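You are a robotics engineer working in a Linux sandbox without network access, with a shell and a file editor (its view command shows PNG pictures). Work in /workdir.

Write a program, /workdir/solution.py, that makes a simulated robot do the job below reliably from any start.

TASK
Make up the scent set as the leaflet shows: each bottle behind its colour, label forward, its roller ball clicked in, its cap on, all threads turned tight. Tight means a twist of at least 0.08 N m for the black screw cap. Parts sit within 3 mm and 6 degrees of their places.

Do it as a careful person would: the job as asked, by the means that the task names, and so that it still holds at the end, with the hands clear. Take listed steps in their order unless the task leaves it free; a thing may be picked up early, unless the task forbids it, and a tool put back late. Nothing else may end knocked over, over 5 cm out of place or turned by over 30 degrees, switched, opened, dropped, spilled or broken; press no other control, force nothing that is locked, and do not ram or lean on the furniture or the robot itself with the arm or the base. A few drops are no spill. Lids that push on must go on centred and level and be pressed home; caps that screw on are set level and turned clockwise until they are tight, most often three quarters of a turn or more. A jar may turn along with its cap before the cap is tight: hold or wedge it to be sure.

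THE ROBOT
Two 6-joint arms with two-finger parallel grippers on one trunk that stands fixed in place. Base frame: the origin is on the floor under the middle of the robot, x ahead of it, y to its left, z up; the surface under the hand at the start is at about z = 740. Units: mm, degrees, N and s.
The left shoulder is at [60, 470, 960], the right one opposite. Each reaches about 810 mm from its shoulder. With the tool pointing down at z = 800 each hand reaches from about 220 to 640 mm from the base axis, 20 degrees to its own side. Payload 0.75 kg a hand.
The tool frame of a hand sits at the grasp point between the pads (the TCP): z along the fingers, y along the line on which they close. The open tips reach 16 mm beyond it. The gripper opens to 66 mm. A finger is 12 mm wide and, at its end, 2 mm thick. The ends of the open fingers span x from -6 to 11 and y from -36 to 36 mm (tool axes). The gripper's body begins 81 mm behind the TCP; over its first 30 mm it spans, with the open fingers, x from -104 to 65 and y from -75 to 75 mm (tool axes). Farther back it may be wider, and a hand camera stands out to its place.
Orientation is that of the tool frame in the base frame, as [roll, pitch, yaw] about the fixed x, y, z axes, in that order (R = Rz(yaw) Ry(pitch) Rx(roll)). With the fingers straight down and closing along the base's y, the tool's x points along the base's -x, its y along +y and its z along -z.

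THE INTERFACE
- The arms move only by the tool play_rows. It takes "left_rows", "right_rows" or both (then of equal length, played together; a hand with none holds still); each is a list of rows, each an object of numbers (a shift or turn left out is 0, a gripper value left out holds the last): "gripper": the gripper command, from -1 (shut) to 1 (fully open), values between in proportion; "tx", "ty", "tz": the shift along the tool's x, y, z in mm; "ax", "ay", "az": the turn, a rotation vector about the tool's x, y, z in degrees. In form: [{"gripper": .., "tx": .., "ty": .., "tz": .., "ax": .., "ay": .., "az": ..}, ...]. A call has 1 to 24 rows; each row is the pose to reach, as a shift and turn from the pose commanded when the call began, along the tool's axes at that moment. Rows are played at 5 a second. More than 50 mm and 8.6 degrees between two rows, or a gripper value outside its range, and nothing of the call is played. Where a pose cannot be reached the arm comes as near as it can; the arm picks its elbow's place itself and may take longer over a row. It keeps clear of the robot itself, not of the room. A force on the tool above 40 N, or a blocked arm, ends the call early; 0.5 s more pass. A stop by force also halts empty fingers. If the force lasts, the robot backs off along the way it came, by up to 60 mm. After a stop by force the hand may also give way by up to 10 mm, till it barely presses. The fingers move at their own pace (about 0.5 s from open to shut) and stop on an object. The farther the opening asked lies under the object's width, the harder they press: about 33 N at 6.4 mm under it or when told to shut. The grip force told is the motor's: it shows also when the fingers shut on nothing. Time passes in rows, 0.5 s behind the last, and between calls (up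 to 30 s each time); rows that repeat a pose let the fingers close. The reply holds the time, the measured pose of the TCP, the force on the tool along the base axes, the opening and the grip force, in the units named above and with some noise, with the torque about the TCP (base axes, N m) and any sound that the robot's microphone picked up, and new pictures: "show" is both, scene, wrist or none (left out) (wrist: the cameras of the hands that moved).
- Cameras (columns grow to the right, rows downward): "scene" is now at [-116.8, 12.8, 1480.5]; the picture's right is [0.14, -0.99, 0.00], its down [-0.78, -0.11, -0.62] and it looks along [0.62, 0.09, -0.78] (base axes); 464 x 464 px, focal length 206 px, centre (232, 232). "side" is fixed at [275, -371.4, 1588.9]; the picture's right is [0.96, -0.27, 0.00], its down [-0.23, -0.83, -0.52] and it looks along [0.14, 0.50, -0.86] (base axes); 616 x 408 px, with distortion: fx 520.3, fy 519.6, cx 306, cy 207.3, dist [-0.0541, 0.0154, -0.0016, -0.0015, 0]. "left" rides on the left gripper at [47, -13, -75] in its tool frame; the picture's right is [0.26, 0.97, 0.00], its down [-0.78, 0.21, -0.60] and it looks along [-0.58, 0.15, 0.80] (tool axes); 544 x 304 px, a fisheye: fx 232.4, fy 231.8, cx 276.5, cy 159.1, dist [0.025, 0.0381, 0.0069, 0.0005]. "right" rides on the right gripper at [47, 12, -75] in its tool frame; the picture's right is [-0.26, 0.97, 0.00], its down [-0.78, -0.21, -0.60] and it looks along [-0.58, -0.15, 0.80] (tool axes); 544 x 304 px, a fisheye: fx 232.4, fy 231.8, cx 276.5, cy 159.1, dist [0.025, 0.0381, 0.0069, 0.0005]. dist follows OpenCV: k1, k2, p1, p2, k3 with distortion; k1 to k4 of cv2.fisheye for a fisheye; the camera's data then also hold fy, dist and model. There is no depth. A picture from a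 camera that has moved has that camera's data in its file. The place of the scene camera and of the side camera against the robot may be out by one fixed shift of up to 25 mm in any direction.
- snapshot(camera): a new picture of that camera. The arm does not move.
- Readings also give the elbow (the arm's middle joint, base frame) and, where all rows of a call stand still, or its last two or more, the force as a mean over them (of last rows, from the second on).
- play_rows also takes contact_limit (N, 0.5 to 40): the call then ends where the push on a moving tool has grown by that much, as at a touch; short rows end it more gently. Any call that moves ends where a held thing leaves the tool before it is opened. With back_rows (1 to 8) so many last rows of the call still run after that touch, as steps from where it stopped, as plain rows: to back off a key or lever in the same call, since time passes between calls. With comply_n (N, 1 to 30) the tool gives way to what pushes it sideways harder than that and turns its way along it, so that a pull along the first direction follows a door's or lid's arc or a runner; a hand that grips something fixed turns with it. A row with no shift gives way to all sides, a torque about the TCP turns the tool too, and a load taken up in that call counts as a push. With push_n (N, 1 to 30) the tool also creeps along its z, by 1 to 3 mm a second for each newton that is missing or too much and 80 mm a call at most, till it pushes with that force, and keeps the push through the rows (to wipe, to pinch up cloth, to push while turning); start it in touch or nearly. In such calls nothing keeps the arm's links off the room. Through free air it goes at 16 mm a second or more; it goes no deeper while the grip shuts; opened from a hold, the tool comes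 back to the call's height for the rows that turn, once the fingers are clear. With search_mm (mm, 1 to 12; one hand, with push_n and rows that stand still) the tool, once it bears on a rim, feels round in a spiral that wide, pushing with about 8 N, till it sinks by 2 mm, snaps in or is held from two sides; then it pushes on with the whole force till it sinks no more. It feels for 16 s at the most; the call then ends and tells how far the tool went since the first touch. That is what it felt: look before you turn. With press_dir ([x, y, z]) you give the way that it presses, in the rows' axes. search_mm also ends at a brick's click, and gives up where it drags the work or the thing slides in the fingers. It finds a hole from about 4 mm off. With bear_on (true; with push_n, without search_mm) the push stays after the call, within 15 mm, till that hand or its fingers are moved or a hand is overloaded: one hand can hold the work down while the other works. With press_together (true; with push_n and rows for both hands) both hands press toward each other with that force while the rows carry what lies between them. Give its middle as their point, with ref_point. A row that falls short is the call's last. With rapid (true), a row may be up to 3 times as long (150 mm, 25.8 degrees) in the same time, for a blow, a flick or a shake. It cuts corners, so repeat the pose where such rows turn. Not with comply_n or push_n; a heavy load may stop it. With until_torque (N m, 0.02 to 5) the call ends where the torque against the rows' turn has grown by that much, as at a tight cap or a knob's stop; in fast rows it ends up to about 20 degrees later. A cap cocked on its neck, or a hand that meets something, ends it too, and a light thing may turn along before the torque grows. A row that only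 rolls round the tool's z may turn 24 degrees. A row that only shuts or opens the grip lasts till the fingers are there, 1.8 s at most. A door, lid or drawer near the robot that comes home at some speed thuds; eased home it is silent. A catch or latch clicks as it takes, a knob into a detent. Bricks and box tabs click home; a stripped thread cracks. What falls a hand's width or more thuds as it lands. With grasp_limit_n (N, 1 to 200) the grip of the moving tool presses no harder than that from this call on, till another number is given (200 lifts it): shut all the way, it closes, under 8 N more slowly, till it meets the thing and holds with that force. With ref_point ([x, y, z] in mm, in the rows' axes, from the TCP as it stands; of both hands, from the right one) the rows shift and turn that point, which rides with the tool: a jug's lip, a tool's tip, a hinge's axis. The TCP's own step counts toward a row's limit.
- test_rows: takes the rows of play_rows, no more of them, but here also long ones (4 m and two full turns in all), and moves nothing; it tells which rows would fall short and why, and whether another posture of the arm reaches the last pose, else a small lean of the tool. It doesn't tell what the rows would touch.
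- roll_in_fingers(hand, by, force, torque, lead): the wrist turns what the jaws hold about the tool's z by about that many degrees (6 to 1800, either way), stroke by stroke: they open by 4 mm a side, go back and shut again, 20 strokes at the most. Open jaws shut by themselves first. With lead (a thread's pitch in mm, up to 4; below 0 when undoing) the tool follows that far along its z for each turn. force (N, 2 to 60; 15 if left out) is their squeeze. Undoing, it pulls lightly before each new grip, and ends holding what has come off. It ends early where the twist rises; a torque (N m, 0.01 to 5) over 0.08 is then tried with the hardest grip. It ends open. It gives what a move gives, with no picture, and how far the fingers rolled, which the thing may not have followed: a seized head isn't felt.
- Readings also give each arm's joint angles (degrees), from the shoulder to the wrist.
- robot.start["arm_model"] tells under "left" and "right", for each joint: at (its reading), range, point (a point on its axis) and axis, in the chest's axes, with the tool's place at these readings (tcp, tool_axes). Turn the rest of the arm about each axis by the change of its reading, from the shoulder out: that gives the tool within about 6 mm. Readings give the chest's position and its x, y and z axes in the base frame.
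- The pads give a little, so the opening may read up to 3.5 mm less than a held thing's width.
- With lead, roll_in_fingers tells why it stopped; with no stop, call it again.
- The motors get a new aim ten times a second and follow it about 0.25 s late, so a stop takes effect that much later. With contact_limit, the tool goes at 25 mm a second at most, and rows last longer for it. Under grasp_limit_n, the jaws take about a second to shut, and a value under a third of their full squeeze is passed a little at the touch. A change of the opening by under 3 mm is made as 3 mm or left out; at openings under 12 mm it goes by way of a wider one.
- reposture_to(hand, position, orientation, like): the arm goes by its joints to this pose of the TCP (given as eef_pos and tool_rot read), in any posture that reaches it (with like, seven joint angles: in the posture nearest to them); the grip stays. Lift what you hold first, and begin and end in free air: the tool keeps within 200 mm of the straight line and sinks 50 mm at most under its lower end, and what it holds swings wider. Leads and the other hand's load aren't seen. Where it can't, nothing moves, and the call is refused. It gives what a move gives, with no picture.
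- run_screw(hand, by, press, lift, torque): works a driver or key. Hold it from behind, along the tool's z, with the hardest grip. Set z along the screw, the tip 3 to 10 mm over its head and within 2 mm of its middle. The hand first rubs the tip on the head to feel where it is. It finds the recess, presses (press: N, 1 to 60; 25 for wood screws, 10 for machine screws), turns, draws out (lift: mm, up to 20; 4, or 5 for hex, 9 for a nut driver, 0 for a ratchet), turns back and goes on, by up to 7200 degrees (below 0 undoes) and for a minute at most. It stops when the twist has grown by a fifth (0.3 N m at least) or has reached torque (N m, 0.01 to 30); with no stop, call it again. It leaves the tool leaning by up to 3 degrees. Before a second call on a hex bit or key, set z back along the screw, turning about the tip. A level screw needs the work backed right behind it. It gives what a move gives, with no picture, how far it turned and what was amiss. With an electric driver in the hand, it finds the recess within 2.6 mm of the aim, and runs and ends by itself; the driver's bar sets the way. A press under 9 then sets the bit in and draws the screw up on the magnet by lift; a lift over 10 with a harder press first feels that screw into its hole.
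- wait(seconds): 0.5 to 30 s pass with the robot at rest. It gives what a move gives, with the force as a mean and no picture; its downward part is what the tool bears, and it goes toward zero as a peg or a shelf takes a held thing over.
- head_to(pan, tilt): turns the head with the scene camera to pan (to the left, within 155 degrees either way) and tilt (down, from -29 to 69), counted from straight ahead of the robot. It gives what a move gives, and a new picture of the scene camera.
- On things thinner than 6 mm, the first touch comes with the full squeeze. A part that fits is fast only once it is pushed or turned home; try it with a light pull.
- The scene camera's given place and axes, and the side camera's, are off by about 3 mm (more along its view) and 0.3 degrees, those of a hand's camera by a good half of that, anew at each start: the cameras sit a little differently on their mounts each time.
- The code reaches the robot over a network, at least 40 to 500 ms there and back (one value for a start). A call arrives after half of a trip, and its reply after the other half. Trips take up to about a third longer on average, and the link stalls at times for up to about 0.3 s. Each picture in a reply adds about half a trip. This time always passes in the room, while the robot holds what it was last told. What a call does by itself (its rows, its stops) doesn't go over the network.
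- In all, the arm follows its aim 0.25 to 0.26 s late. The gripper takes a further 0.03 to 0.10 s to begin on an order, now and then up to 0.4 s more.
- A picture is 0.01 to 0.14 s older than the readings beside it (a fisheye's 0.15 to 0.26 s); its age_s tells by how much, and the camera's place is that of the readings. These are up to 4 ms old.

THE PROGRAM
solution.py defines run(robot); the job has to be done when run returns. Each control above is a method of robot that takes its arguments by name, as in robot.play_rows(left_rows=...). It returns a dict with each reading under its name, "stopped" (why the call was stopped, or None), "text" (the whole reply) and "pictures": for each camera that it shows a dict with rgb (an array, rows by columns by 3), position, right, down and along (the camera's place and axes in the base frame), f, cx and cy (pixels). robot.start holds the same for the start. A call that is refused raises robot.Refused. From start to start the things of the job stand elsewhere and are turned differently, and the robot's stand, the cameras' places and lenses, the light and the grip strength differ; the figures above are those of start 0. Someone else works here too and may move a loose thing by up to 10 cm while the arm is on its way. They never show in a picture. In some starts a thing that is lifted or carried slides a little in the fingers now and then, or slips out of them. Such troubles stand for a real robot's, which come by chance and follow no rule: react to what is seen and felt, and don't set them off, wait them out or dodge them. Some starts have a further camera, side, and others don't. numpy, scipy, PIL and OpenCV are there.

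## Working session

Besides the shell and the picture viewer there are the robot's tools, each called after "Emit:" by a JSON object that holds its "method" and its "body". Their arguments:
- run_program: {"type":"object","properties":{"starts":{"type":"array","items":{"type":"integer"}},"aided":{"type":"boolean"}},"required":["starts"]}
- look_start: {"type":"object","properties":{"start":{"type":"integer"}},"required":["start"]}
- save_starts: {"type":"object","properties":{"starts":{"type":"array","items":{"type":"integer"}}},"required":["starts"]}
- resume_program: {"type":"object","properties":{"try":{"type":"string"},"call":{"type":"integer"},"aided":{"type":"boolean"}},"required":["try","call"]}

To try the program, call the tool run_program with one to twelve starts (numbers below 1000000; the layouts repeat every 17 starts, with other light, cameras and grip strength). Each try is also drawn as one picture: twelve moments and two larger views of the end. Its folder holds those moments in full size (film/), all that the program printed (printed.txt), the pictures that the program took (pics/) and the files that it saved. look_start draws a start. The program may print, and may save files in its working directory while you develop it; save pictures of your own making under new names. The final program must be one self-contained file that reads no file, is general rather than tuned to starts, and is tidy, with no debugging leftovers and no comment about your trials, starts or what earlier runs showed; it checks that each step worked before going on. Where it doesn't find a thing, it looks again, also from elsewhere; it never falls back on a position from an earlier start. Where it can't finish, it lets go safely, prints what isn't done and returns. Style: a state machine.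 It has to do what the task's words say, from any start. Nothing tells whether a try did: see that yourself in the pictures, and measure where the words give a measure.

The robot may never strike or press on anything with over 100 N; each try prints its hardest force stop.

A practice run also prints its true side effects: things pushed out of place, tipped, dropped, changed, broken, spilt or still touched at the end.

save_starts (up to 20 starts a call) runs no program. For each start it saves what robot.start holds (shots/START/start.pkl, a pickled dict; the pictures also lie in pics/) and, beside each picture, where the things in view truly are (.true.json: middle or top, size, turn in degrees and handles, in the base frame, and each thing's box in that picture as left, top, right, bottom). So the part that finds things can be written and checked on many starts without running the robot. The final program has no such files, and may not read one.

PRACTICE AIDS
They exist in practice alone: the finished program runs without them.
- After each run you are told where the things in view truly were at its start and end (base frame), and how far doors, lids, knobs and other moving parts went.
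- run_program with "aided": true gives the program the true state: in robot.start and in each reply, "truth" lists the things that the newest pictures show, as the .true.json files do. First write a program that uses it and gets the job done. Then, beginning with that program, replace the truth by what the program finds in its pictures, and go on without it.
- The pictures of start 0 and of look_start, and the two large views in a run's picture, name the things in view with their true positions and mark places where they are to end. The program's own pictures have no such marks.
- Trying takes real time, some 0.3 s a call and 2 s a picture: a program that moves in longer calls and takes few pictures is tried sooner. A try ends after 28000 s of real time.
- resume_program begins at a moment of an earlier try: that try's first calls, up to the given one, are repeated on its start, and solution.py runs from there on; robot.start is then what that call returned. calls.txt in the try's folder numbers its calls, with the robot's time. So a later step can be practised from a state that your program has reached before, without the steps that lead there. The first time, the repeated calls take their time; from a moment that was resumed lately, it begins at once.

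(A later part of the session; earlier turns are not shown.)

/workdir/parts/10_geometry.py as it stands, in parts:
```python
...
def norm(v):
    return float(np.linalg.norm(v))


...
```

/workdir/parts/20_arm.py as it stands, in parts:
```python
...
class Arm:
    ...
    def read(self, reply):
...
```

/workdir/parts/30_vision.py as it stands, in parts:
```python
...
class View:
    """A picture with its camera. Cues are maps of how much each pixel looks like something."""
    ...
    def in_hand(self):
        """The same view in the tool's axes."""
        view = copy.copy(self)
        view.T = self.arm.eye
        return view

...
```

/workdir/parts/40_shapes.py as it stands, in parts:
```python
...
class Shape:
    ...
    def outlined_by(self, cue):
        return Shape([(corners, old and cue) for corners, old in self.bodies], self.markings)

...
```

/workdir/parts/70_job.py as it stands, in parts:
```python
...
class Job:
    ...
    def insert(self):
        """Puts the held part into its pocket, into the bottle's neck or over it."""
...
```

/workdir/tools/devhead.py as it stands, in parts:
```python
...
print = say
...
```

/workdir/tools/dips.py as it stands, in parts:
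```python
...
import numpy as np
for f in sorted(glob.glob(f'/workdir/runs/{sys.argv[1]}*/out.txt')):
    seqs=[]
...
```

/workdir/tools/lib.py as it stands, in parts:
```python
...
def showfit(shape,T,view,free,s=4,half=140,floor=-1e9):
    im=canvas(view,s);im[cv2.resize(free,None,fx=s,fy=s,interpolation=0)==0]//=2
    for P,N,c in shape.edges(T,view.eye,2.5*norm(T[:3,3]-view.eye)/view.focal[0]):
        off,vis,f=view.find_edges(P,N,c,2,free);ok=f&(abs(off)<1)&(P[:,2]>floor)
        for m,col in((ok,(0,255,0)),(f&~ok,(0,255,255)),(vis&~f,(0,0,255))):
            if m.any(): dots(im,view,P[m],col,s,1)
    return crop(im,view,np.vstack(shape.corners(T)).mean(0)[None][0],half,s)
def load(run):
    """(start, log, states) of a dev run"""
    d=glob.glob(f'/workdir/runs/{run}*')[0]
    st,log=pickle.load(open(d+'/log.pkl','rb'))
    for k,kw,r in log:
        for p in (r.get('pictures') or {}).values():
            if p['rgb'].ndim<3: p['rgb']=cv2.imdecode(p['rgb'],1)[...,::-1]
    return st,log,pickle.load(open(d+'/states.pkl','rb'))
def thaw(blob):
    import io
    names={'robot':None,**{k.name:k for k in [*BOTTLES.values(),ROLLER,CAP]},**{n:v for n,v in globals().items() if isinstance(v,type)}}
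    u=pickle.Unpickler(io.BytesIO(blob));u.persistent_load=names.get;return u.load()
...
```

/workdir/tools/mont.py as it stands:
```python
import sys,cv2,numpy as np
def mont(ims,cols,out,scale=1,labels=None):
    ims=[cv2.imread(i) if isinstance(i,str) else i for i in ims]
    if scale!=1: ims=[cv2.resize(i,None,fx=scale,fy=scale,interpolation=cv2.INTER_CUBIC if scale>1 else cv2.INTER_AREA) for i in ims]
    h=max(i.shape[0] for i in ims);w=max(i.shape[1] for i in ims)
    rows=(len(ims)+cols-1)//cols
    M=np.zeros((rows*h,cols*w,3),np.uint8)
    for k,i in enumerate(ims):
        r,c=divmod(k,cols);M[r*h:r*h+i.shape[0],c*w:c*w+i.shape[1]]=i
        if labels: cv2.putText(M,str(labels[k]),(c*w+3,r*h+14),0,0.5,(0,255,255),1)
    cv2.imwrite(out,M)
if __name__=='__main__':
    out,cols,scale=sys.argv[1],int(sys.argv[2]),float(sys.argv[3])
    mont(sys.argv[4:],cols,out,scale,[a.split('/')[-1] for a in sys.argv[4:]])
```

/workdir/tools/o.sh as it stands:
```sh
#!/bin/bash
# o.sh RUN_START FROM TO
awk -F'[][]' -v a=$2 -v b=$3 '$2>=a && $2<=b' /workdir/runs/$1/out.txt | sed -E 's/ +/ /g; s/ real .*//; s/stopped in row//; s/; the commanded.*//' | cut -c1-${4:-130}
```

```bash
cd /workdir && cat parts/60_plan.py; cat tools/lib.py tools/devhead.py
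```

```text
# ---------------------------------------------------------------- planning

PINCH = np.array([1.0, 0, 13])  # the point of the tool at which the pads bear
AXIAL_PINCH = np.array([0.4, 0, 13])  # the same for a part that is to turn about the wrist's axis
STROKE = 320.0  # how far the wrist rolls in one go
HOVER = 45.0  # how far back the tool stands for a look at what it is about to take
FINGER_GAP = 6.0

FINGER_POINTS = np.vstack([np.linspace(corners[:2], corners[2:], 5).reshape(-1, 3) for piece, count in zip(FINGER, (14, 4))
                           for corners in np.linspace(piece[:4], piece[-4:], count)])
PALM_POINTS = np.vstack([[[x, y, -76] for x in np.linspace(-108, 69, 13) for y in np.linspace(-79, 79, 11)],
                         box(44, 70, -68, -66) + X * 47, box(177, 158, -135, -111) - X * 19.5, ring(60, -200, 8)])

# grip: the tool's pose in the part's axes; target: the part's next pose; gap: between the part and each open finger
Move = namedtuple("Move", "cost arm grip target gap", defaults=[FINGER_GAP])


def parking(arm):
    return tool_down([330, 440 * arm.sign, 990], 0)


def hand_points(opening):
    finger = FINGER_POINTS + Y * opening / 2
    return np.vstack([finger, finger * [1, -1, 1], PALM_POINTS])


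def gap_to(solids, points):
    """The least distance of the points from the solids, as far as it is under 40 mm."""
    low, high = points.min(0) - 40, points.max(0) + 40
    near = [s for s in solids if np.all((s.centre + s.radius > low) & (s.centre - s.radius < high))]
    return min([40.0] + [float(s.distance(points).min()) for s in near])


class Planner:
    """Chooses the arm, the grip and the way."""

    def __init__(self, bench, arms):
        self.bench, self.arms = bench, arms

    def surfaces(self, block=True):
        """What the fingertips may come close to."""
        board = self.bench.board
        solids = [Solid(pose(Z * TABLE_Z), 3000, 3000, -500, 0), Solid(board, BOARD_DEPTH, BOARD_LENGTH, -BOARD_HEIGHT, 0),
                  Solid(board @ RACK_ON_BOARD, RACK_LENGTH, RACK_WIDTH, 0, RACK_HEIGHT)]
        return solids + [Solid(self.bench.block, BLOCK_LENGTH, BLOCK_WIDTH, -BLOCK_HEIGHT, 0)] * block

    def things(self, without=()):
        """What the hand has to keep well away from: the parts, and the leaflet that leans behind the board."""
        leaflet = Solid(self.bench.board @ pose([125, 0, -BOARD_HEIGHT], rot(Y * 20)), 30, 500, 0, 300)
        return [solid for part in self.bench.parts if part not in without for solid in part.solids()] + [leaflet]

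    def rate(self, arm, tool, opening, surfaces, things):
        """What it costs to bring the open hand to this pose and away again; infinite where that cannot be done."""
        hand = hand_points(opening)
        points = apply(tool, hand)
        if gap_to(surfaces, points) < 1.2:
            return np.inf
        q = arm.solve(tool)
        if q is None or any(arm.within_range(arm.refine(T, q)) is None for T in (backed(tool, HOVER), shifted(tool, Z * 35))):
            return np.inf
        gap = gap_to(things, np.vstack([points] + [apply(backed(tool, back), hand) for back in (HOVER / 2, HOVER)]))
        if gap < 2.5:
            return np.inf
        return 6 / gap + 3 * ramp(q[2], 80, 33) ** 2 + ramp(q[4], 35, 20) + abs(q[3]) / 90 + (q[5] / 200) ** 2

    # parts

    def plan(self, part, goal, below, gap):
        """The next move that takes a part to its goal on the parts below: straight there, or else to a better spot."""
        kind, rated = part.kind, {}
        surfaces, things = self.surfaces(), self.things([part] + below)

        def rate(arm, tool):
            key = (arm.side, tool.round(2).tobytes())
            if key not in rated:
                rated[key] = self.rate(arm, tool, 2 * (kind.radius + gap), surfaces, things)
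            return rated[key]

        move = self._best_move(kind, part.T, [goal], kind.steepest, rate)
        for spot in self._free_spots(part) if move is None else ():
            standing = [spun(self.bench.rest_pose(kind, spot), yaw) for yaw in range(0, 360, 360 if kind.round else 30)]
            standing = [T for T in standing if self._best_move(kind, T, [goal], kind.steepest, rate)]
            move = self._best_move(kind, part.T, standing, 144, rate)
            if move is None:
                lying = [self.bench.rest_pose(kind, spot, heading) for heading in range(0, 360, 45)]
                lying = [T for T in lying if self._best_move(kind, T, standing[:3], 144, rate)]
                move = self._best_move(kind, part.T, lying, 144, rate, any_face=True)
            if move:
                break
        return move and move._replace(gap=gap)

    def _best_move(self, kind, T, targets, steepest, rate, any_face=False):
        """The cheapest way to take a part from the pose T to one of the targets, or None."""
        best = Move(np.inf, None, None, None)
        leans = sorted(range(-steepest, steepest + 1, 12), key=abs)
        for lean, height, arm in itertools.product(leans, kind.pinches, self.arms):
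            grip = tool_down(Z * height, 0, lean) @ pose(-PINCH)
            base = 0.04 * min(abs(lean), abs(abs(lean) - 90)) + 0.3 * kind.pinches.index(height)
            if base >= best.cost or not targets or not self._spins(kind, targets[0], grip, 90):
                continue
            picks = [(rate(arm, spun(T, spin) @ grip), spin) for spin in self._spins(kind, T, grip, 15 if kind.round else 90)]
            for cost, spin in sorted(picks)[:1 if kind.round else 4]:
                for target in targets if base + cost < best.cost else ():
                    for again in self._spins(kind, target, grip, 15 if kind.round else 90) if kind.round or any_face else [spin]:
                        total = base + cost + rate(arm, spun(target, again) @ grip)
                        if total < best.cost:
                            best = Move(total, arm, spun(np.eye(4), spin) @ grip, spun(target, again - spin))
        return best if best.arm else None

    @staticmethod
    def _spins(kind, T, grip, step):
        """The turns of a grip about the part's axis at which the fingers close level and point well downwards."""
        tools = {spin: spun(T, spin) @ grip for spin in range(0, 360, step if abs(T[2, 2]) > 0.7 else 90)}
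        return [spin for spin, tool in tools.items() if abs(tool[2, 1]) < 0.35 and tool[2, 2] < -0.6]

    def upright_move(self, part, stack, arms):
        """The first of these arms that can take a part in its place from straight above, with its wrist wound back."""
        surfaces, things = self.surfaces(), self.things(stack)
        for arm, spin in itertools.product(arms, (0, 180)):
            q = arm.solve(spun(part.T, spin) @ tool_down(Z * part.kind.pinches[0], 0) @ pose(-PINCH))
            if q is not None:
                tool = arm.forward(q - arm.clockwise * (arm.clockwise @ q + STROKE / 2))
                grip = tool_down(Z * part.kind.pinches[0], heading_of(-(inverse(part.T) @ tool)[:3, 0])) @ pose(-AXIAL_PINCH)
                if self.rate(arm, part.T @ grip, 2 * (part.kind.radius + FINGER_GAP), surfaces, things) < np.inf:
                    return Move(0, arm, grip, part.T)
        return None

    def move_aside(self, arm, part, in_hand):
        """A move that stands or lays the held part on a free spot, in the grip that it has; or None."""
        surfaces, things, grip = self.surfaces(), self.things(), inverse(in_hand)
        lying = angle_between((arm.T @ in_hand)[:3, 2], Z) > 45
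        for spot in self._free_spots(part):
            poses = [rot(Z * yaw) for yaw in range(0, 360, 30)]
            now = arm.T @ in_hand
            level = rot(np.cross(now[:3, 2], now[:3, 2] * [1, 1, 0] if lying else Z) / RAD) @ now[:3, :3]
            middle = self.bench.ground(spot)[0] + (part.kind.radius if lying else part.kind.height / 2)
            targets = [pose([*spot[:2], middle], R @ level) @ pose(-Z * part.kind.height / 2) for R in poses]
            costs = [self.rate(arm, T @ grip, 2 * (part.kind.radius + FINGER_GAP), surfaces, things) for T in targets]
            if min(costs) < np.inf:
                return Move(min(costs), arm, grip, targets[int(np.argmin(costs))])
        return None

    def _free_spots(self, part):
        """Level places with room around them, where a part can be set down to be taken anew."""
        board = self.bench.board
        spots = [np.array([x, y, TABLE_Z]) for x in (250, 290) for y in (-300, -230, 170, 240)]
        spots += [apply(board, [x, y, 0]) for x in (-65, -20) for y in range(-120, 121, 40)]
        solids = self.things([part]) + self.surfaces()[2:]
        spots = [spot for spot in spots if gap_to(solids, spot[None] + Z * 5) >= 40 and norm((spot - part.middle)[:2]) > 30]
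        return sorted(spots, key=lambda spot: norm(spot - part.middle) + 150 * (spot[2] > TABLE_Z + 1))[:8]

    # travel

    def route(self, arm, goal, body, step):
        """Joint paths up, across and down to the goal, as low as the hand and its load stay clear."""
        end = arm.solve(goal)
        if end is None:
            end = arm.within_range(arm.refine(goal, arm.q), slack=9)
        if end is None:
            raise Trouble(f"the {arm.side} arm cannot reach a pose")
        solids = self.surfaces() + self.things()
        for level in np.arange(min(arm.p[2], goal[2, 3]), 1100, 12):
            first, last = self._raised(arm, arm.q, level), self._raised(arm, end, level)
            across = arm.sweep(first, last, step)
            postures = np.linspace([first] + across[:-1], across, 2, endpoint=False).reshape(-1, 6).tolist() + [last]
            if all(gap_to(solids, apply(arm.forward(q), body)) > 9 for q in postures):
                break
        up = arm.line(arm.forward(first)) if level > arm.p[2] + 1 else []
        down = arm.line(goal, start=last) if level > goal[2, 3] + 1 else []
        return up, across, down

    @staticmethod
    def _raised(arm, q, level):
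        """The posture with the tool lifted to a level, and drawn towards the shoulder if it reaches no higher."""
        T = arm.forward(q)
        inward = unit((arm.shoulder - T[:3, 3]) * [1, 1, 0])
        for drawn in (0, 4, 8, 16, 32, -16, -32) if level > T[2, 3] else ():
            raised = arm.within_range(arm.refine(shifted(T, Z * (level - T[2, 3]) + inward * drawn), q), slack=4)
            if raised is not None:
                return raised
        return q

    def viewpoint(self, arm, point, offset, heading, lean=0.0):
        """A tool pose that has the point at this offset in the tool's axes, leaning outwards as far as reach asks; or None."""
        outward = np.cross(unit((point - arm.shoulder) * [1, 1, 0]), Z)
        solids = self.surfaces() + self.things()
        for extra in sorted(range(-20, 51, 5), key=abs):
            R = rot(outward * extra) @ tool_down(point, heading, lean)[:3, :3]
            T = pose(point - R @ offset, R)
            if arm.solve(T) is not None and gap_to(solids, apply(T, hand_points(arm.opening))) > 10:
                return T
        return None

    # the block

    def block_is_handy(self):
        """Whether the block lies flat where the right hand can stand upright over every pocket."""
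        block = self.bench.block
        tops = [apply(block, POCKETS[colour] + Z * 110) for colour in COLOURS]
        corners = apply(inverse(self.bench.board), BLOCK.corners(block)[0])
        return (angle_between(block[:3, 2], Z) < 2.5 and corners[:, 0].max() < -BOARD_DEPTH / 2 - 2
                and all(norm((top - self.arms[1].shoulder)[:2]) < 580 and norm((top - self.arms[0].shoulder)[:2]) < 650
                        for top in tops))

    def block_path(self):
        """Places (x, y, yaw) along which the block can slide to the bare table in front of the board."""
        block = self.bench.block
        start = np.array([*block[:2, 3], heading_of(block[:3, 0])])
        solids = self.things(self.bench.placed) + self.surfaces()[2:3]
        outline = rectangle(-Z * 28, X * BLOCK_LENGTH / 2, Y * BLOCK_WIDTH / 2, 7.0, 0.0)[0]

        def places(a, b):
            return np.linspace(a, b, int(norm((b - a) * [1, 1, 2]) / 12) + 2)[1:]

        def cost(path):
            points = [apply(upright([x, y, self.bench.board[2, 3] + BLOCK_HEIGHT], yaw), outline) for x, y, yaw in path]
            gaps = np.array([min(gap_to(solids, P), P[:, 0].min() - 165) for P in points])
            return len(path) + np.sum(np.maximum(35 - gaps, 0) ** 3) / 1500

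        paths = []
        for turn in (wrap(90 - start[2]), wrap(-90 - start[2])):
            end = np.array([*WORKPLACE, start[2] + turn])
            for dx, dy, share in itertools.product((0, -40, -80, -120), (-80, -40, 0, 40), (-0.2, 0, 0.5, 1)):
                via = start + [dx, dy, share * turn]
                paths.append(np.vstack([places(start, via), places(via, end)]))
        return min(sorted(paths, key=len)[:80], key=cost)

    def block_grip(self, path):
        """The arm, the grip on a wall between or beside the pockets, that wall's thickness, and how much of the path it serves."""
        block, things, best = self.bench.block, self.things(self.bench.placed), (np.inf, None)
        walls = [([x, 9], 90, 25) for x in (0, -55, 55)] + [([x, -21], 0, 30) for x in (-27.5, 27.5, -82.5, 82.5)]
        for arm, (site, heading, thickness), flip, lean in itertools.product(self.arms, walls, (0, 180), (0, 15, -15, 30, -30)):
            tip = np.r_[site, -13] + direction(heading + flip) * (2.8 + 0.24 * lean)
            grip = tool_down(tip, heading + flip, lean) @ pose(-Z * 16)
            cost = self.rate(arm, block @ grip, thickness + 2 * FINGER_GAP, self.surfaces(block=False), self.things())
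            q, served = arm.solve(block @ grip), 0
            for x, y, yaw in path if cost < np.inf else ():
                tool = upright([x, y, block[2, 3]], yaw) @ grip
                q = arm.within_range(arm.refine(tool, q))
                if q is None or gap_to(things, apply(tool, hand_points(thickness))) < 5:
                    break
                served += 1
            cost += norm(site) / 30 + abs(lean) / 20 + 8 * (1 - served / len(path)) + 2 * (served < len(path))
            if served >= min(3, len(path)) and cost < best[0]:
                best = (cost, (arm, grip, thickness, path[:served]))
        return best[1]


import pickle,sys,time,types,glob,json,os
sys.path.insert(0,'/workdir/tools')
from mont import mont
for _f in sorted(glob.glob('/workdir/parts/*.py')):
    exec(compile(open(_f).read(),_f,'exec'))
np.set_printoptions(precision=2,suppress=True,linewidth=170)
def fake(n): return types.SimpleNamespace(start=pickle.load(open(f'/workdir/shots/{n}/start.pkl','rb')))
def truth(n):
    out=[]
    for f in sorted(glob.glob(f'/workdir/shots/{n}/pics/*.true.json')):
        for t in json.load(open(f))['things']:
            if not any(o['name']==t['name'] and o['centre']==t['centre'] for o in out): out.append(t)
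    return out
def canvas(view,s=2,gain=None):
    im=view.rgb[...,::-1].astype(np.float32)
    im=np.clip(im*(gain or min(2.5,0.6/view.exposure)),0,255).astype(np.uint8)
    return cv2.resize(im,None,fx=s,fy=s,interpolation=cv2.INTER_CUBIC)
def dots(im,view,P,col=(0,0,255),s=2,r=0):
    for p in (view.project(np.asarray(P,float))+0.5)*s-0.5:
        x,y=int(round(p[0])),int(round(p[1]))
        if 0<=x<im.shape[1] and 0<=y<im.shape[0]:
            if r: cv2.circle(im,(x,y),r,col,-1)
            else: im[y,x]=col
def draw(im,view,shape,T,col=(0,0,255),s=2,sp=1.0,r=0):
    for P,N,c in shape.edges(T,view.eye,sp): dots(im,view,P,col,s,r)
def kept(run):
    out=[]
    for k in pickle.load(open(glob.glob(f'/workdir/runs/{run}*/keep.pkl')[0],'rb')):
        v=View(k['picture']);v.T=k['T'];v.tag=k['tag'];v.toolT=k['tool'];v.width=k['width'];v.truth=k['truth'];out.append(v)
    return out
def crop(im,view,P,half,s):
    c=((view.project(np.array(P,float))+.5)*s).astype(int)
    im=cv2.copyMakeBorder(im,600,600,600,600,0);return im[c[1]+600-half:c[1]+600+half,c[0]+600-half:c[0]+600+half].copy()
def replay(n,run='010'):
    """views of a survey run, with the run's final calibration"""
    d=glob.glob(f'/workdir/runs/{run}_start{n}')[0]
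    st,log=pickle.load(open(d+'/log.pkl','rb'));P,cal=pickle.load(open(d+'/survey.pkl','rb'))
    r=types.SimpleNamespace(start=st);arms={s:Arm(r,s) for s in('left','right')}
    for a,(o,e) in zip(arms.values(),cal): a.offsets,a.eye=o,e
    V=[];tr=list(st['truth'])
    for k,kw,d in log:
        if 'time' in d:
            for a in arms.values(): a.read(d)
        if k=='snapshot':
            c=kw['camera'];V.append(View(d['pictures'][c],arms.get(c)))
            for t in d['truth']:
                if 'centre' in t and not any(o['name']==t['name'] and norm(np.array(o['centre'])-t['centre'])<5 for o in tr): tr.append(t)
    g=(P['block'][:3,3]-[t for t in tr if 'marble' in t['name']][0]['centre'])*[1,1,0]
    for t in tr: t['p']=np.array(t['centre'])+g
    return r,arms,P,V,tr
def showfit(shape,T,view,free,s=4,half=140,floor=-1e9):
    im=canvas(view,s);im[cv2.resize(free,None,fx=s,fy=s,interpolation=0)==0]//=2
    for P,N,c in shape.edges(T,view.eye,2.5*norm(T[:3,3]-view.eye)/view.focal[0]):
        off,vis,f=view.find_edges(P,N,c,2,free);ok=f&(abs(off)<1)&(P[:,2]>floor)
        for m,col in((ok,(0,255,0)),(f&~ok,(0,255,255)),(vis&~f,(0,0,255))):
            if m.any(): dots(im,view,P[m],col,s,1)
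    return crop(im,view,np.vstack(shape.corners(T)).mean(0)[None][0],half,s)
def load(run):
    """(start, log, states) of a dev run"""
    d=glob.glob(f'/workdir/runs/{run}*')[0]
    st,log=pickle.load(open(d+'/log.pkl','rb'))
    for k,kw,r in log:
        for p in (r.get('pictures') or {}).values():
            if p['rgb'].ndim<3: p['rgb']=cv2.imdecode(p['rgb'],1)[...,::-1]
    return st,log,pickle.load(open(d+'/states.pkl','rb'))
def thaw(blob):
    import io
    names={'robot':None,**{k.name:k for k in [*BOTTLES.values(),ROLLER,CAP]},**{n:v for n,v in globals().items() if isinstance(v,type)}}
    u=pickle.Unpickler(io.BytesIO(blob));u.persistent_load=names.get;return u.load()
def job_at(run,call):
    st,log,S=load(run);return thaw([s for s in S if s[0]<=call][-1][2]),log
def view_at(job,log,call):
    """the View of the snapshot that was call number `call` (1-based)"""
    for k,kw,d in log[max(0,call-3):call]:
        if 'left_eef_pos' in d:
            for a in job.arms: a.read(d)
    k,kw,d=log[call-1];c=kw['camera'];return View(d['pictures'][c],dict(zip(('left','right'),job.arms)).get(c))
def joint_log(run,side):
    """per call of that arm: (call, rows, command, reading, reply)"""
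    st,log,S=load(run);arm=Arm(types.SimpleNamespace(start=st),side);C=arm.forward(arm.reading);cq=arm.reading.copy();out=[]
    for i,(k,kw,d) in enumerate(log):
        if side+'_rows' not in kw: continue
        r=kw[side+'_rows'][-1];C=C@pose([r.get(x,0) for x in('tx','ty','tz')],rot([r.get(x,0) for x in('ax','ay','az')]));arm.read(d)
        if d['stopped']: C=arm.forward(arm.reading)
        cq=arm.refine(C,arm.reading);out.append((i+1,len(kw[side+'_rows']),cq,arm.reading.copy(),d))
    return out


# ================================================================ development harness
import pickle, time, traceback, glob, io, builtins
np.set_printoptions(precision=2, suppress=True, linewidth=200)
OUT = open("out.txt", "w")
LOG, STATES, T0 = [], [], time.time()
def say(*a):
    builtins.print(f"[{len(LOG)}]", *[round(float(x), 2) if isinstance(x, (float, np.floating)) else x for x in a], file=OUT, flush=True)
print = say
cv2.setNumThreads(1)
def packed(d):
    if not d.get("pictures"): return {k: v for k, v in d.items() if k != "truth"}
    opts = [cv2.IMWRITE_JPEG_QUALITY, 96, cv2.IMWRITE_JPEG_SAMPLING_FACTOR, cv2.IMWRITE_JPEG_SAMPLING_FACTOR_444]
    return {**d, "pictures": {c: {**p, "rgb": cv2.imencode(".jpg", np.ascontiguousarray(p["rgb"][..., ::-1]), opts)[1]} for c, p in d["pictures"].items()}}
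class Recorder:
    def __init__(self, robot):
        self._robot, self.start, self.Refused = robot, robot.start, robot.Refused
        self.last = robot.start; self.time = robot.start["time"]
    def __getattr__(self, name):
        def call(**kw):
            try:
                d = getattr(self._robot, name)(**kw)
            except self.Refused as e:
                LOG.append((name, kw, {"refused": str(e)})); say("REFUSED", name, e); raise
            LOG.append((name, kw, packed(d))); self.last = d; self.time = d.get("time", self.time)
            if d.get("stopped"): say("STOPPED", name, d["stopped"][:150])
            if d.get("heard"): say("HEARD", d["heard"])
            return d
        return call
def _named():
    return {"robot": None, **{k.name: k for k in [*BOTTLES.values(), ROLLER, CAP]}, **{n: v for n, v in globals().items() if isinstance(v, type) and v.__module__ == Job.__module__}}
def freeze(job):
    ids = {id(v): k for k, v in _named().items() if v is not None}; ids[id(job.robot)] = "robot"
    f = io.BytesIO(); p = pickle.Pickler(f); p.persistent_id = lambda o: ids.get(id(o)); p.dump(job); return f.getvalue()
def thaw(blob, robot):
    names = {**_named(), "robot": robot}
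    u = pickle.Unpickler(io.BytesIO(blob)); u.persistent_load = names.get; return u.load()
def run(robot):
    rec = Recorder(robot)
    try:
        if globals().get("RESUME") and robot.start["time"] > 1:
            job = thaw(base64.b64decode(RESUME), rec); say("resumed in", job.state, robot.start["time"])
        else:
            job = Job(rec)
        if "experiment" in globals(): return experiment(job, rec)
        while job.state and job.state != globals().get("STOP_AT") and rec.time < globals().get("STOP_TIME", 1e9):
            STATES.append((len(LOG), job.state, freeze(job))); say("==", job.state, job.colour, "t=%.0f" % rec.time, "real %.0f cpu %.0f" % (time.time() - T0, time.process_time()))
            job.step()
    except Exception:
        traceback.print_exc(file=OUT); traceback.print_exc()
    finally:
        OUT.flush()
        try: STATES.append((len(LOG), job.state, freeze(job)))
        except Exception: pass
        pickle.dump((robot.start, LOG), open("log.pkl", "wb")); pickle.dump(STATES, open("states.pkl", "wb"))
```

```bash
cd /workdir && cat parts/30_vision.py; cat tools/pics.py; ls runs | tail -15; du -sh runs
```

```text
# ---------------------------------------------------------------- pictures

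HUES = {"blue": (216, 17, 0.2), "green": (145, 38, 0.2), "purple": (260, 26, 0.19),  # middle, spread, least saturation
        "pink": (336, 28, 0.15), "orange": (24, 16, 0.55), "wood": (33, 16, 0.22)}
TINTS = {"like pink": (0.52, 0.32, 0.39), "like green": (0.2, 0.42, 0.27), "like purple": (0.3, 0.23, 0.45),
         "like orange": (0.57, 0.33, 0.14)}


def camera_pose(picture):
    axes = np.array([picture["right"], picture["down"], picture["along"]]).T
    return pose(picture["position"], Rotation.from_matrix(axes).as_matrix())


def white_balance(picture):
    """The gains that make the bright, nearly colourless things in a picture grey."""
    colour = cv2.GaussianBlur(picture["rgb"].astype(np.float32) / 255, (0, 0), 1.5)
    hue, saturation, value = cv2.split(cv2.cvtColor(colour, cv2.COLOR_RGB2HSV))
    pale = (saturation < np.where(np.abs(hue - 210) < 40, 0.15, 0.28)) & (value > 0.3) & (value < 0.97)
    if pale.sum() < 300:
        return np.ones(3, np.float32)
    grey = np.median(colour[pale & (value >= np.percentile(value[pale], 85))], axis=0)
    return grey.mean() / grey


class View:
    """A picture with its camera. Cues are maps of how much each pixel looks like something."""

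    def __init__(self, picture, arm=None):
        self.rgb, self.arm = picture["rgb"], arm
        self.focal = np.array([picture["f"], picture.get("fy", picture["f"])])
        self.centre = np.array([picture["cx"], picture["cy"]]) - 0.5
        self.fisheye = picture["dist"] if picture.get("model") == "fisheye" else None
        self.T = camera_pose(picture)
        colour = self.rgb.astype(np.float32) / 255 * (arm.balance if arm else white_balance(picture))
        self.linear = cv2.GaussianBlur(colour ** 2.2, (0, 0), 0.7)
        colour = cv2.GaussianBlur(colour, (0, 0), 0.9)
        self.hue, self.saturation, self.value = cv2.split(cv2.cvtColor(colour, cv2.COLOR_RGB2HSV))
        self.tones = np.log(colour + 0.1) * 1.5
        self._cues = {}
        self.free = np.zeros(self.value.shape, np.uint8)
        self.free[3:-3, 3:-3] = 1
        if arm:
            self.reading = arm.joints_for(self.T @ inverse(arm.mount), arm.reading)
            self.width = arm.width
            self.refresh()
            self._mask_hand()
        table = (self.cue("wood") > 0.5) & (self.value > 0.15) & (self.free > 0)
        board = (self.cue("blue") > 0.5) & (self.value > 0.15) & (self.free > 0)
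        levels = np.r_[self.value[table], 1.2 * self.value[board]]
        self.exposure = float(np.median(levels)) if len(levels) > 200 else 0.5

    def refresh(self):
        """Places a hand's camera by the newest calibration."""
        self.T = self.arm.forward(self.reading + self.arm.offsets) @ self.arm.eye

    def in_hand(self):
        """The same view in the tool's axes."""
        view = copy.copy(self)
        view.T = self.arm.eye
        return view

    @property
    def eye(self):
        return self.T[:3, 3]

    @property
    def tool(self):
        return self.T @ inverse(self.arm.eye)

    def _mask_hand(self):
        rim = np.zeros_like(self.free)
        cv2.circle(rim, tuple(int(c) for c in self.centre), int(1.16 * self.focal[0]), 1, -1)
        fingers = np.zeros_like(self.free)
        for side, piece in itertools.product((-1, 1), FINGER):
            self.paint(fingers, apply(self.tool, (piece + Y * self.width / 2) * [1, side, 1]))
        self.free &= rim & ~cv2.dilate(fingers, np.ones((7, 7), np.uint8))

    def project(self, points):
        P = (points - self.eye) @ self.T[:3, :3]
        if self.fisheye is None:
            return P[..., :2] / np.maximum(P[..., 2:], 1) * self.focal + self.centre
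        off_axis = np.hypot(P[..., 0], P[..., 1]) + 1e-9
        angle = np.minimum(np.arctan2(off_axis, P[..., 2]), 1.7)
        return P[..., :2] * (self._bent(angle) / off_axis)[..., None] * self.focal + self.centre

    def _bent(self, angle):
        k, square = self.fisheye, angle * angle
        return angle * (1 + square * (k[0] + square * (k[1] + square * (k[2] + square * k[3]))))

    def on_level(self, pixels, z):
        """Where the rays through these pixels meet the height z."""
        m = (np.asarray(pixels, float) - self.centre) / self.focal
        if self.fisheye is not None:
            radius = np.linalg.norm(m, axis=-1, keepdims=True) + 1e-9
            angles = np.linspace(0, 1.5, 300)
            m = m * np.tan(np.interp(radius, self._bent(angles), angles)) / radius
        rays = np.concatenate([m, np.ones_like(m[..., :1])], -1) @ self.T[:3, :3].T
        return self.eye + rays * (z - self.eye[2]) / np.minimum(rays[..., 2:], -1e-3)

    def cue(self, name):
        if name not in self._cues:
            if name in HUES:
                middle, spread, least = HUES[name]
                cue = ramp(np.abs(wrap(self.hue - middle)), spread + 5, spread - 5)
                cue = cue * ramp(self.saturation, least - 0.06, least + 0.06) * ramp(self.value, 0.05, 0.1)
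            elif name in TINTS:
                cue = -3 * np.sqrt(3) * (self.tones - np.log(np.array(TINTS[name], np.float32) + 0.1) * 1.5).std(axis=-1)
            elif name == "white":
                cue = ramp(self.saturation, 0.27, 0.15) * ramp(self.value / self.exposure, 0.45, 0.75)
            elif name == "plain":
                cue = -4 * self.saturation
            elif name == "black":
                chroma = self.saturation * self.value / self.exposure
                cue = ramp(self.value / self.exposure, 0.8, 0.6) * ramp(chroma, 0.17, 0.09)
            else:
                cue = -np.log(self.value + 0.03) * 1.5
            self._cues[name] = cue.astype(np.float32)
        return self._cues[name]

    def sample(self, image, points):
        """The image's values at these points in the room; 0 outside the picture."""
        pixels = self.project(points).astype(np.float32)
        blend = cv2.INTER_LINEAR if image.dtype.kind == "f" else cv2.INTER_NEAREST
        values = cv2.remap(image, pixels.reshape(-1, pixels.shape[-2], 2), None, blend)
        return values.reshape(pixels.shape[:-1] + image.shape[2:])

    def paint(self, mask, corners):
        """Marks the pixels that a convex body covers."""
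        points, _ = silhouette(corners, self.eye, 6.0)
        cv2.fillPoly(mask, [np.clip(self.project(points), -2000, 2000).round().astype(np.int32)], 1)

    def free_of(self, bodies):
        """The free pixels that none of these convex bodies covers."""
        covered = np.zeros_like(self.free)
        for corners in bodies:
            self.paint(covered, corners)
        return self.free & ~cv2.dilate(covered, np.ones((5, 5), np.uint8))

    def find_edges(self, points, normals, cue, reach, free):
        """Looks along each normal for the place where a cue ends.

        Returns how far off it lies in pixels, whether it could be seen, and whether it was found.
        """
        pixel = normals * np.linalg.norm(points - self.eye, axis=1, keepdims=True) / self.focal[0]
        steps = np.arange(-reach - 2, reach + 2.01, 0.5)
        line = points[:, None] + pixel[:, None] * steps[:, None]
        visible = self.sample(free, line) > 0
        profile = self.sample(self.tones if cue == "any" else self.cue(cue), line)
        fall = (profile[:, :-8] + profile[:, 2:-6] - profile[:, 6:-2] - profile[:, 8:]) / 2
        fall = (np.linalg.norm(fall, axis=-1) if cue == "any" else fall) * (visible[:, :-8] & visible[:, 8:])
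        best = np.argmax(fall * np.exp(-0.3 * (steps[4:-4] / reach) ** 2), axis=1)
        rows = np.arange(len(points))
        offset, found = steps[4:-4][best], fall[rows, best] > 0.3
        if reach <= 3:
            offset = offset + self._sharpest(points + pixel * offset[:, None], pixel)
        return offset, visible[:, len(steps) // 2], found

    def _sharpest(self, points, pixel):
        """How far from each point, to a fraction of a pixel, the colour changes fastest."""
        steps = np.arange(-2.5, 2.51, 0.5)
        line = points[:, None] + pixel[:, None] * steps[:, None]
        colours = self.sample(self.linear, line)
        slope = np.einsum("nsc,nc->ns", colours[:, 2:] - colours[:, :-2], colours[:, -2] - colours[:, 1])
        peak, rows = np.argmax(slope[:, 1:-1], axis=1) + 1, np.arange(len(points))
        a, b, c = slope[rows, peak - 1], slope[rows, peak], slope[rows, peak + 1]
        return steps[1:-1][peak] + 0.5 * np.clip(0.5 * (a - c) / np.minimum(a - 2 * b + c, -1e-12), -1, 1)


def hull_edges(corners, eye):
    """The edges that outline a convex body as seen from the eye, with the outward normals of their sight planes."""
    rays = unit(corners - eye)
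    axis = max((-Z, unit(rays.mean(0))), key=lambda a: (rays @ a).min())
    side = unit(np.cross(axis, X if abs(axis[0]) < 0.9 else Y))
    flat = np.c_[rays @ side, rays @ np.cross(axis, side)] / np.maximum(rays @ axis, 1e-3)[:, None]
    order = cv2.convexHull((flat * 1000).astype(np.float32), returnPoints=False).ravel()
    a, b = corners[order], corners[np.roll(order, -1)]
    normals = unit(np.cross(a - eye, b - eye))
    return a, b, -normals * np.sign(normals @ (corners.mean(0) - eye))[:, None]


def silhouette(corners, eye, spacing):
    """Evenly spaced points on a convex body's outline, with their outward normals."""
    a, b, normals = hull_edges(corners, eye)
    lengths = np.linalg.norm(np.cross(b - a, unit((a + b) / 2 - eye)), axis=1) + 1e-9
    ends = np.cumsum(lengths)
    count = max(12, int(ends[-1] / spacing))
    along = (np.arange(count) + 0.5) * ends[-1] / count
    i = np.searchsorted(ends, along)
    return b[i] + (a - b)[i] * ((ends[i] - along) / lengths[i])[:, None], normals[i]


def covered_by(corners, eye, points, margin):
    """Which points lie, as seen from the eye, within a convex body's outline grown by the margin."""
    return ((points - eye) @ hull_edges(corners, eye)[2].T).max(axis=-1) < margin


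def robust_step(rows, offsets, scale, covariance, moved):
    """One step of a fit with a Gaussian prior, from which the fit has moved already. Outliers are given no weight."""
    step = np.zeros(len(covariance))
    prior = np.linalg.inv(covariance)
    for width in (4, 2, 1, 1):
        weights = 1 / (1 + ((offsets - rows @ step) / (scale * width)) ** 2) ** 2 / max(scale, 0.8) ** 2
        information = prior + rows.T @ (rows * weights[:, None])
        step = np.linalg.solve(information, rows.T @ (weights * offsets) - prior @ moved)
    return step, np.linalg.inv(information)


def twist_rows(view, points, normals, origin):
    """How many pixels each edge point moves along its normal for a twist about the origin."""
    pixels = view.focal[0] / np.linalg.norm(points - view.eye, axis=1, keepdims=True)
    return np.c_[normals, np.cross(points - origin, normals) * RAD] * pixels


# pics.py RUN_START call... [RUN_START call...] : crops of the hand pictures round the fingertips, with the truth nearby
import sys; sys.path.insert(0,'/workdir/tools')
from lib import *
ims=[];full=os.environ.get('FULL')
for c in sys.argv[1:]:
    if '_' in c: st,log,S=load(c);name=c[9:];continue
    c=int(c);k,kw,d=log[c-1];cam=kw['camera'];im=np.ascontiguousarray(d['pictures'][cam]['rgb'][...,::-1])
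    im=np.clip(im*min(2.5,110/im.mean()),0,255).astype(np.uint8)
    im=im if full else cv2.resize(im[50:190,216:336],None,fx=2.6,fy=2.6,interpolation=cv2.INTER_CUBIC)
    cv2.putText(im,f'{name}:{c}',(4,18),0,.6,(0,0,255),2);ims.append(im)
    p=np.array([r for _,_,r in log[:c] if cam+'_eef_pos' in r][-1][cam+'_eef_pos']) if cam!='scene' else None
    if p is not None and not os.environ.get('Q'): print(c,[(t['name'][:6],[int(x) for x in t['centre']],t.get('tilt')) for t in d.get('truth',[]) if 'centre' in t and 'marble' not in t['name'] and norm((t['centre']-p)[:2])<35])
n=3 if full else 6
while len(ims)>n and len(ims)%n: ims.append(ims[0]*0)
cv2.imwrite('/workdir/v/a.png',np.vstack([np.hstack(ims[i:i+n]) for i in range(0,len(ims),n)]))
023_start1
024_start1
025_start1
026_start170
026_start172
026_start173
026_start174
026_start176
026_start177
026_start179
026_start180
026_start181
026_start183
026_start184
026_start185
1.1G	runs
```

```bash
cd /workdir && python3 tools/pics.py 026_start174 212 214 026_start180 205 207 026_start181 216 218 026_start183 197 199 026_start185 216 218 2>&1 | tail -12; for s in 174 180; do tools/o.sh 026_start$s 200 222 | head -30; done
```

```text
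212 [('green ', [246, -54, 788], 0), ('roller', [247, -54, 875], 2)]
214 [('green ', [246, -54, 788], 0), ('roller', [248, -54, 841], 1)]
205 [('green ', [283, 8, 788], 0), ('roller', [283, 9, 869], 0)]
207 [('green ', [283, 8, 788], 0), ('roller', [285, 9, 842], 1)]
216 [('green ', [248, -46, 788], 0), ('roller', [249, -46, 870], 1)]
218 [('green ', [248, -46, 788], 0), ('roller', [252, -43, 843], 2)]
Traceback (most recent call last):
  File "/workdir/tools/pics.py", line 7, in <module>
    c=int(c);k,kw,d=log[c-1];cam=kw['camera'];im=np.ascontiguousarray(d['pictures'][cam]['rgb'][...,::-1])
                                 ~~^^^^^^^^^^
KeyError: 'camera'
[200] HEARD snap
[200] press [ 0.09 0.96 -1.59] 19.1 snap
[204] block 0.96 [-0.05 0.01 0.22 0. -0. -0.1 ]
[204] stack roller ball 0.52 [ 0.21 -0.17 -0.44]
[204] == choose pink t=341
[204] == fetch green t=341
[206] see roller ball 0.85 [-3.28 -2.16 -0.1 0. 0. 0. ]
[209] took roller ball right 14.4 [ 3.34 -0.01 25.51] [ 3.81 -0. 26.2 ]
[210] == insert green t=350
[212] held 0.55 0.55 [ 0.64 -0.14 0.13 0.05 -0.36 -0.01]
[212] block 0.96 [-0.11 -0.58 -0.08 -0. 0. -0.05]
[212] stack green bottle 0.79 [ 0.32 -0.31 0. ]
[214] held 0.53 0.73 [ 2.25 0.94 8.67 -0.87 7.35 0.5 ]
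[218] dipped [-0.88 -2.96 -9.04] 4.6 18
[221] == click_roller green t=365
[202] took roller ball right 14.4 [ 0.61 -0.05 27.35] [ 1. 0. 26.5]
[203] == insert green t=295
[205] held 0.35 0.35 [ 0.98 0.01 0.15 -0. 0.02 -0. ]
[205] block 1.0 [ 0.51 -0.48 0.03 0. -0. -0.16]
[205] stack green bottle 0.94 [-0.86 -0.03 0. ]
[207] held 0.53 0.82 [ -6.72 -0.44 4.76 0.3 -18.78 0.05]
[212] dipped [-0.23 0.25 -7.24] 5.4 19
[214] == click_roller green t=309
[217] block 0.91 [ 0.39 0.69 -0.16 -0. -0. 0.11]
[217] stack roller ball 0.48 [-0.75 1.62 -1.75]
[220] took 14.8 [ 0.74 0.08 26.2 ] [ 64.67 42.08 67.88 1.01 70.72 -160.19]
[221] press [ 0.02 0. -0.09] 5.9 
[222] press [ 0.97 -0.04 -0.22] 12.2 
```

View /workdir/v/a.png

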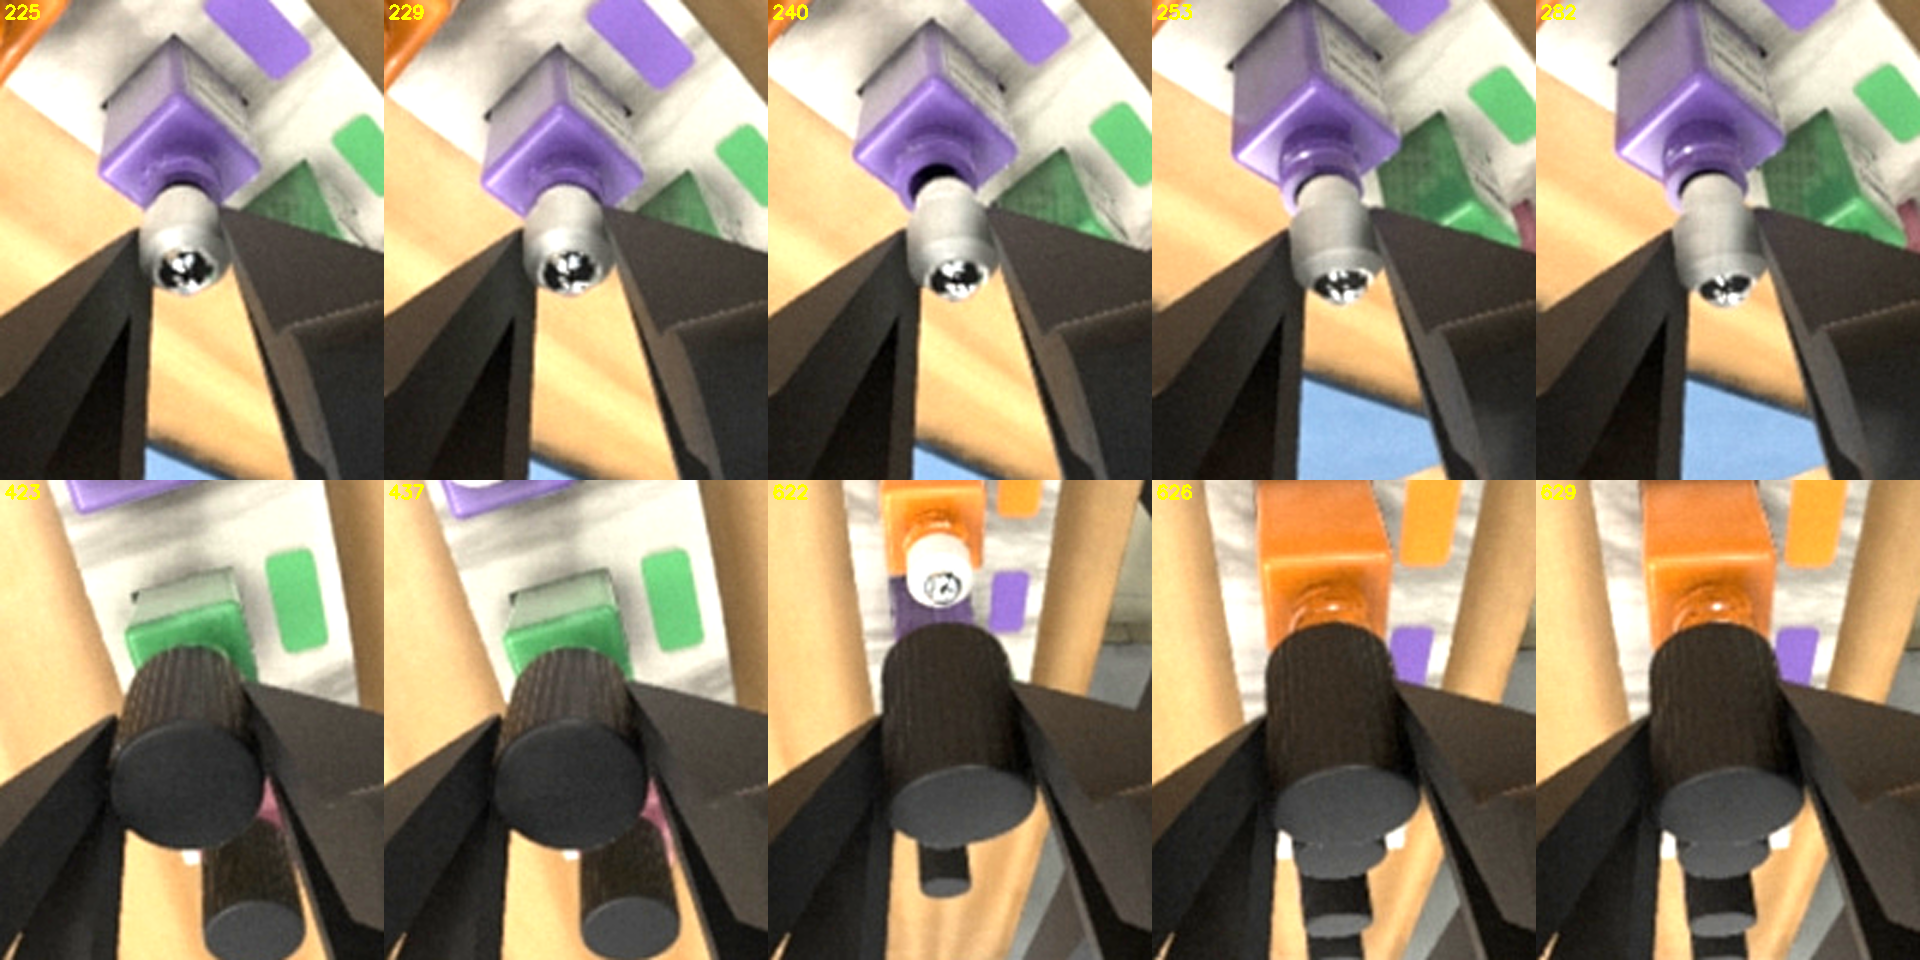

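```bash
cd /workdir && cat > tools/mk_held.py <<'EOF'
# mk_held.py RUN... : collects every view in which see_held ran, with the in-hand pose as it was at the take
import sys; sys.path.insert(0,'/workdir/tools')
from lib import *
out=[]
for d in sorted(sum([glob.glob(f'/workdir/runs/{r}_start*') for r in sys.argv[1:]],[])):
    name=os.path.basename(d);st,log,S=load(name)
    calls=[int(l[1:l.index(']')]) for l in open(d+'/out.txt') if ' held ' in l and l.startswith('[') and 'STOPPED' not in l and 'Trouble' not in l]
    for c in calls:
        i=max(i for i,s in enumerate(S) if s[0]<c)
        j=max(k for k in range(i+1) if S[k][1]=='fetch')+1
        job=thaw(S[j][2]);hand=job.hand
        if not hand.held: continue
        k,kw,r=log[c-1];side=hand.arm.side
        last=[x for _,_,x in log[:c] if side+'_eef_pos' in x][-1]
        p=np.array(last[side+'_eef_pos'])
        pic=dict(r['pictures'][side]);pic['rgb']=cv2.imencode('.jpg',np.ascontiguousarray(pic['rgb'][...,::-1]),[1,97,cv2.IMWRITE_JPEG_SAMPLING_FACTOR,cv2.IMWRITE_JPEG_SAMPLING_FACTOR_444])[1]
        out.append(dict(run=name,call=c,take=S[j][0],state=S[i][1],blob=S[j][2],kind=hand.held.kind.name,pic=pic,read={k:v for k,v in last.items() if k not in('pictures','truth','text')},
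                        truth=[t for t in r.get('truth',[]) if 'centre' in t and norm((t['centre']-p)[:2])<45 and 'marble' not in t['name']]))
for kind in ('roller','cap','bottle'):
    sel=[o for o in out if kind in o['kind']];print(kind,len(sel));pickle.dump(sel,open(f'/workdir/v/held_{kind}.pkl','wb'))
print(out[5]['truth'])
EOF
python3 tools/mk_held.py 026; ls -la v/held*
cat >> tools/lib.py <<'EOF'
def held_views(kind):
    for o in pickle.load(open(f'/workdir/v/held_{kind}.pkl','rb')):
        job=thaw(o['blob']);job.hand.arm.read(o['read']);pic=dict(o['pic']);pic['rgb']=cv2.imdecode(pic['rgb'],1)[...,::-1]
        yield o,job,View(pic,job.hand.arm)
def sheet(ims,n,path='/workdir/v/a.png'):
    ims=list(ims)
    while len(ims)>n and len(ims)%n: ims.append(ims[0]*0)
    cv2.imwrite(path,np.vstack([np.hstack(ims[i:i+n]) for i in range(0,len(ims),n)]))
EOF
cat > tools/t_held.py <<'EOF'
import sys; sys.path.insert(0,'/workdir/tools')
from lib import *
ims=[];want={tuple(map(int,a.split(':'))) for a in sys.argv[2:]}
for o,job,view in held_views(sys.argv[1]):
    if (int(o['run'][9:]),o['call']) not in want: continue
    h=job.hand;shape=h.held.kind.shape.outlined_by('any');v=view.in_hand()
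    im=showfit(shape,h.in_hand,v,view.free,s=4,half=150);cv2.putText(im,f"{o['run'][9:]}:{o['call']}",(4,18),0,.6,(0,0,255),2);ims.append(im)
sheet(ims,6)
EOF
python3 tools/t_held.py roller 174:212 174:214 180:205 180:207 181:216 181:218 183:196 183:199 185:216 185:218 172:240 172:282
```

```text
roller 160
cap 137
bottle 101
[{'name': 'green scent bottle', 'centre': [260.0, -53.0, 816.0], 'size': [28.0, 28.0, 75.0], 'yaw': 92.0, 'tilt': 0, 'foot_top_z': [779.0, 854.0]}]
-rw-r--r-- 1 agent agent  7392555 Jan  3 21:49 v/held_bottle.pkl
-rw-r--r-- 1 agent agent  9588890 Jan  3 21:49 v/held_cap.pkl
-rw-r--r-- 1 agent agent 11640846 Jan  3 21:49 v/held_roller.pkl
```

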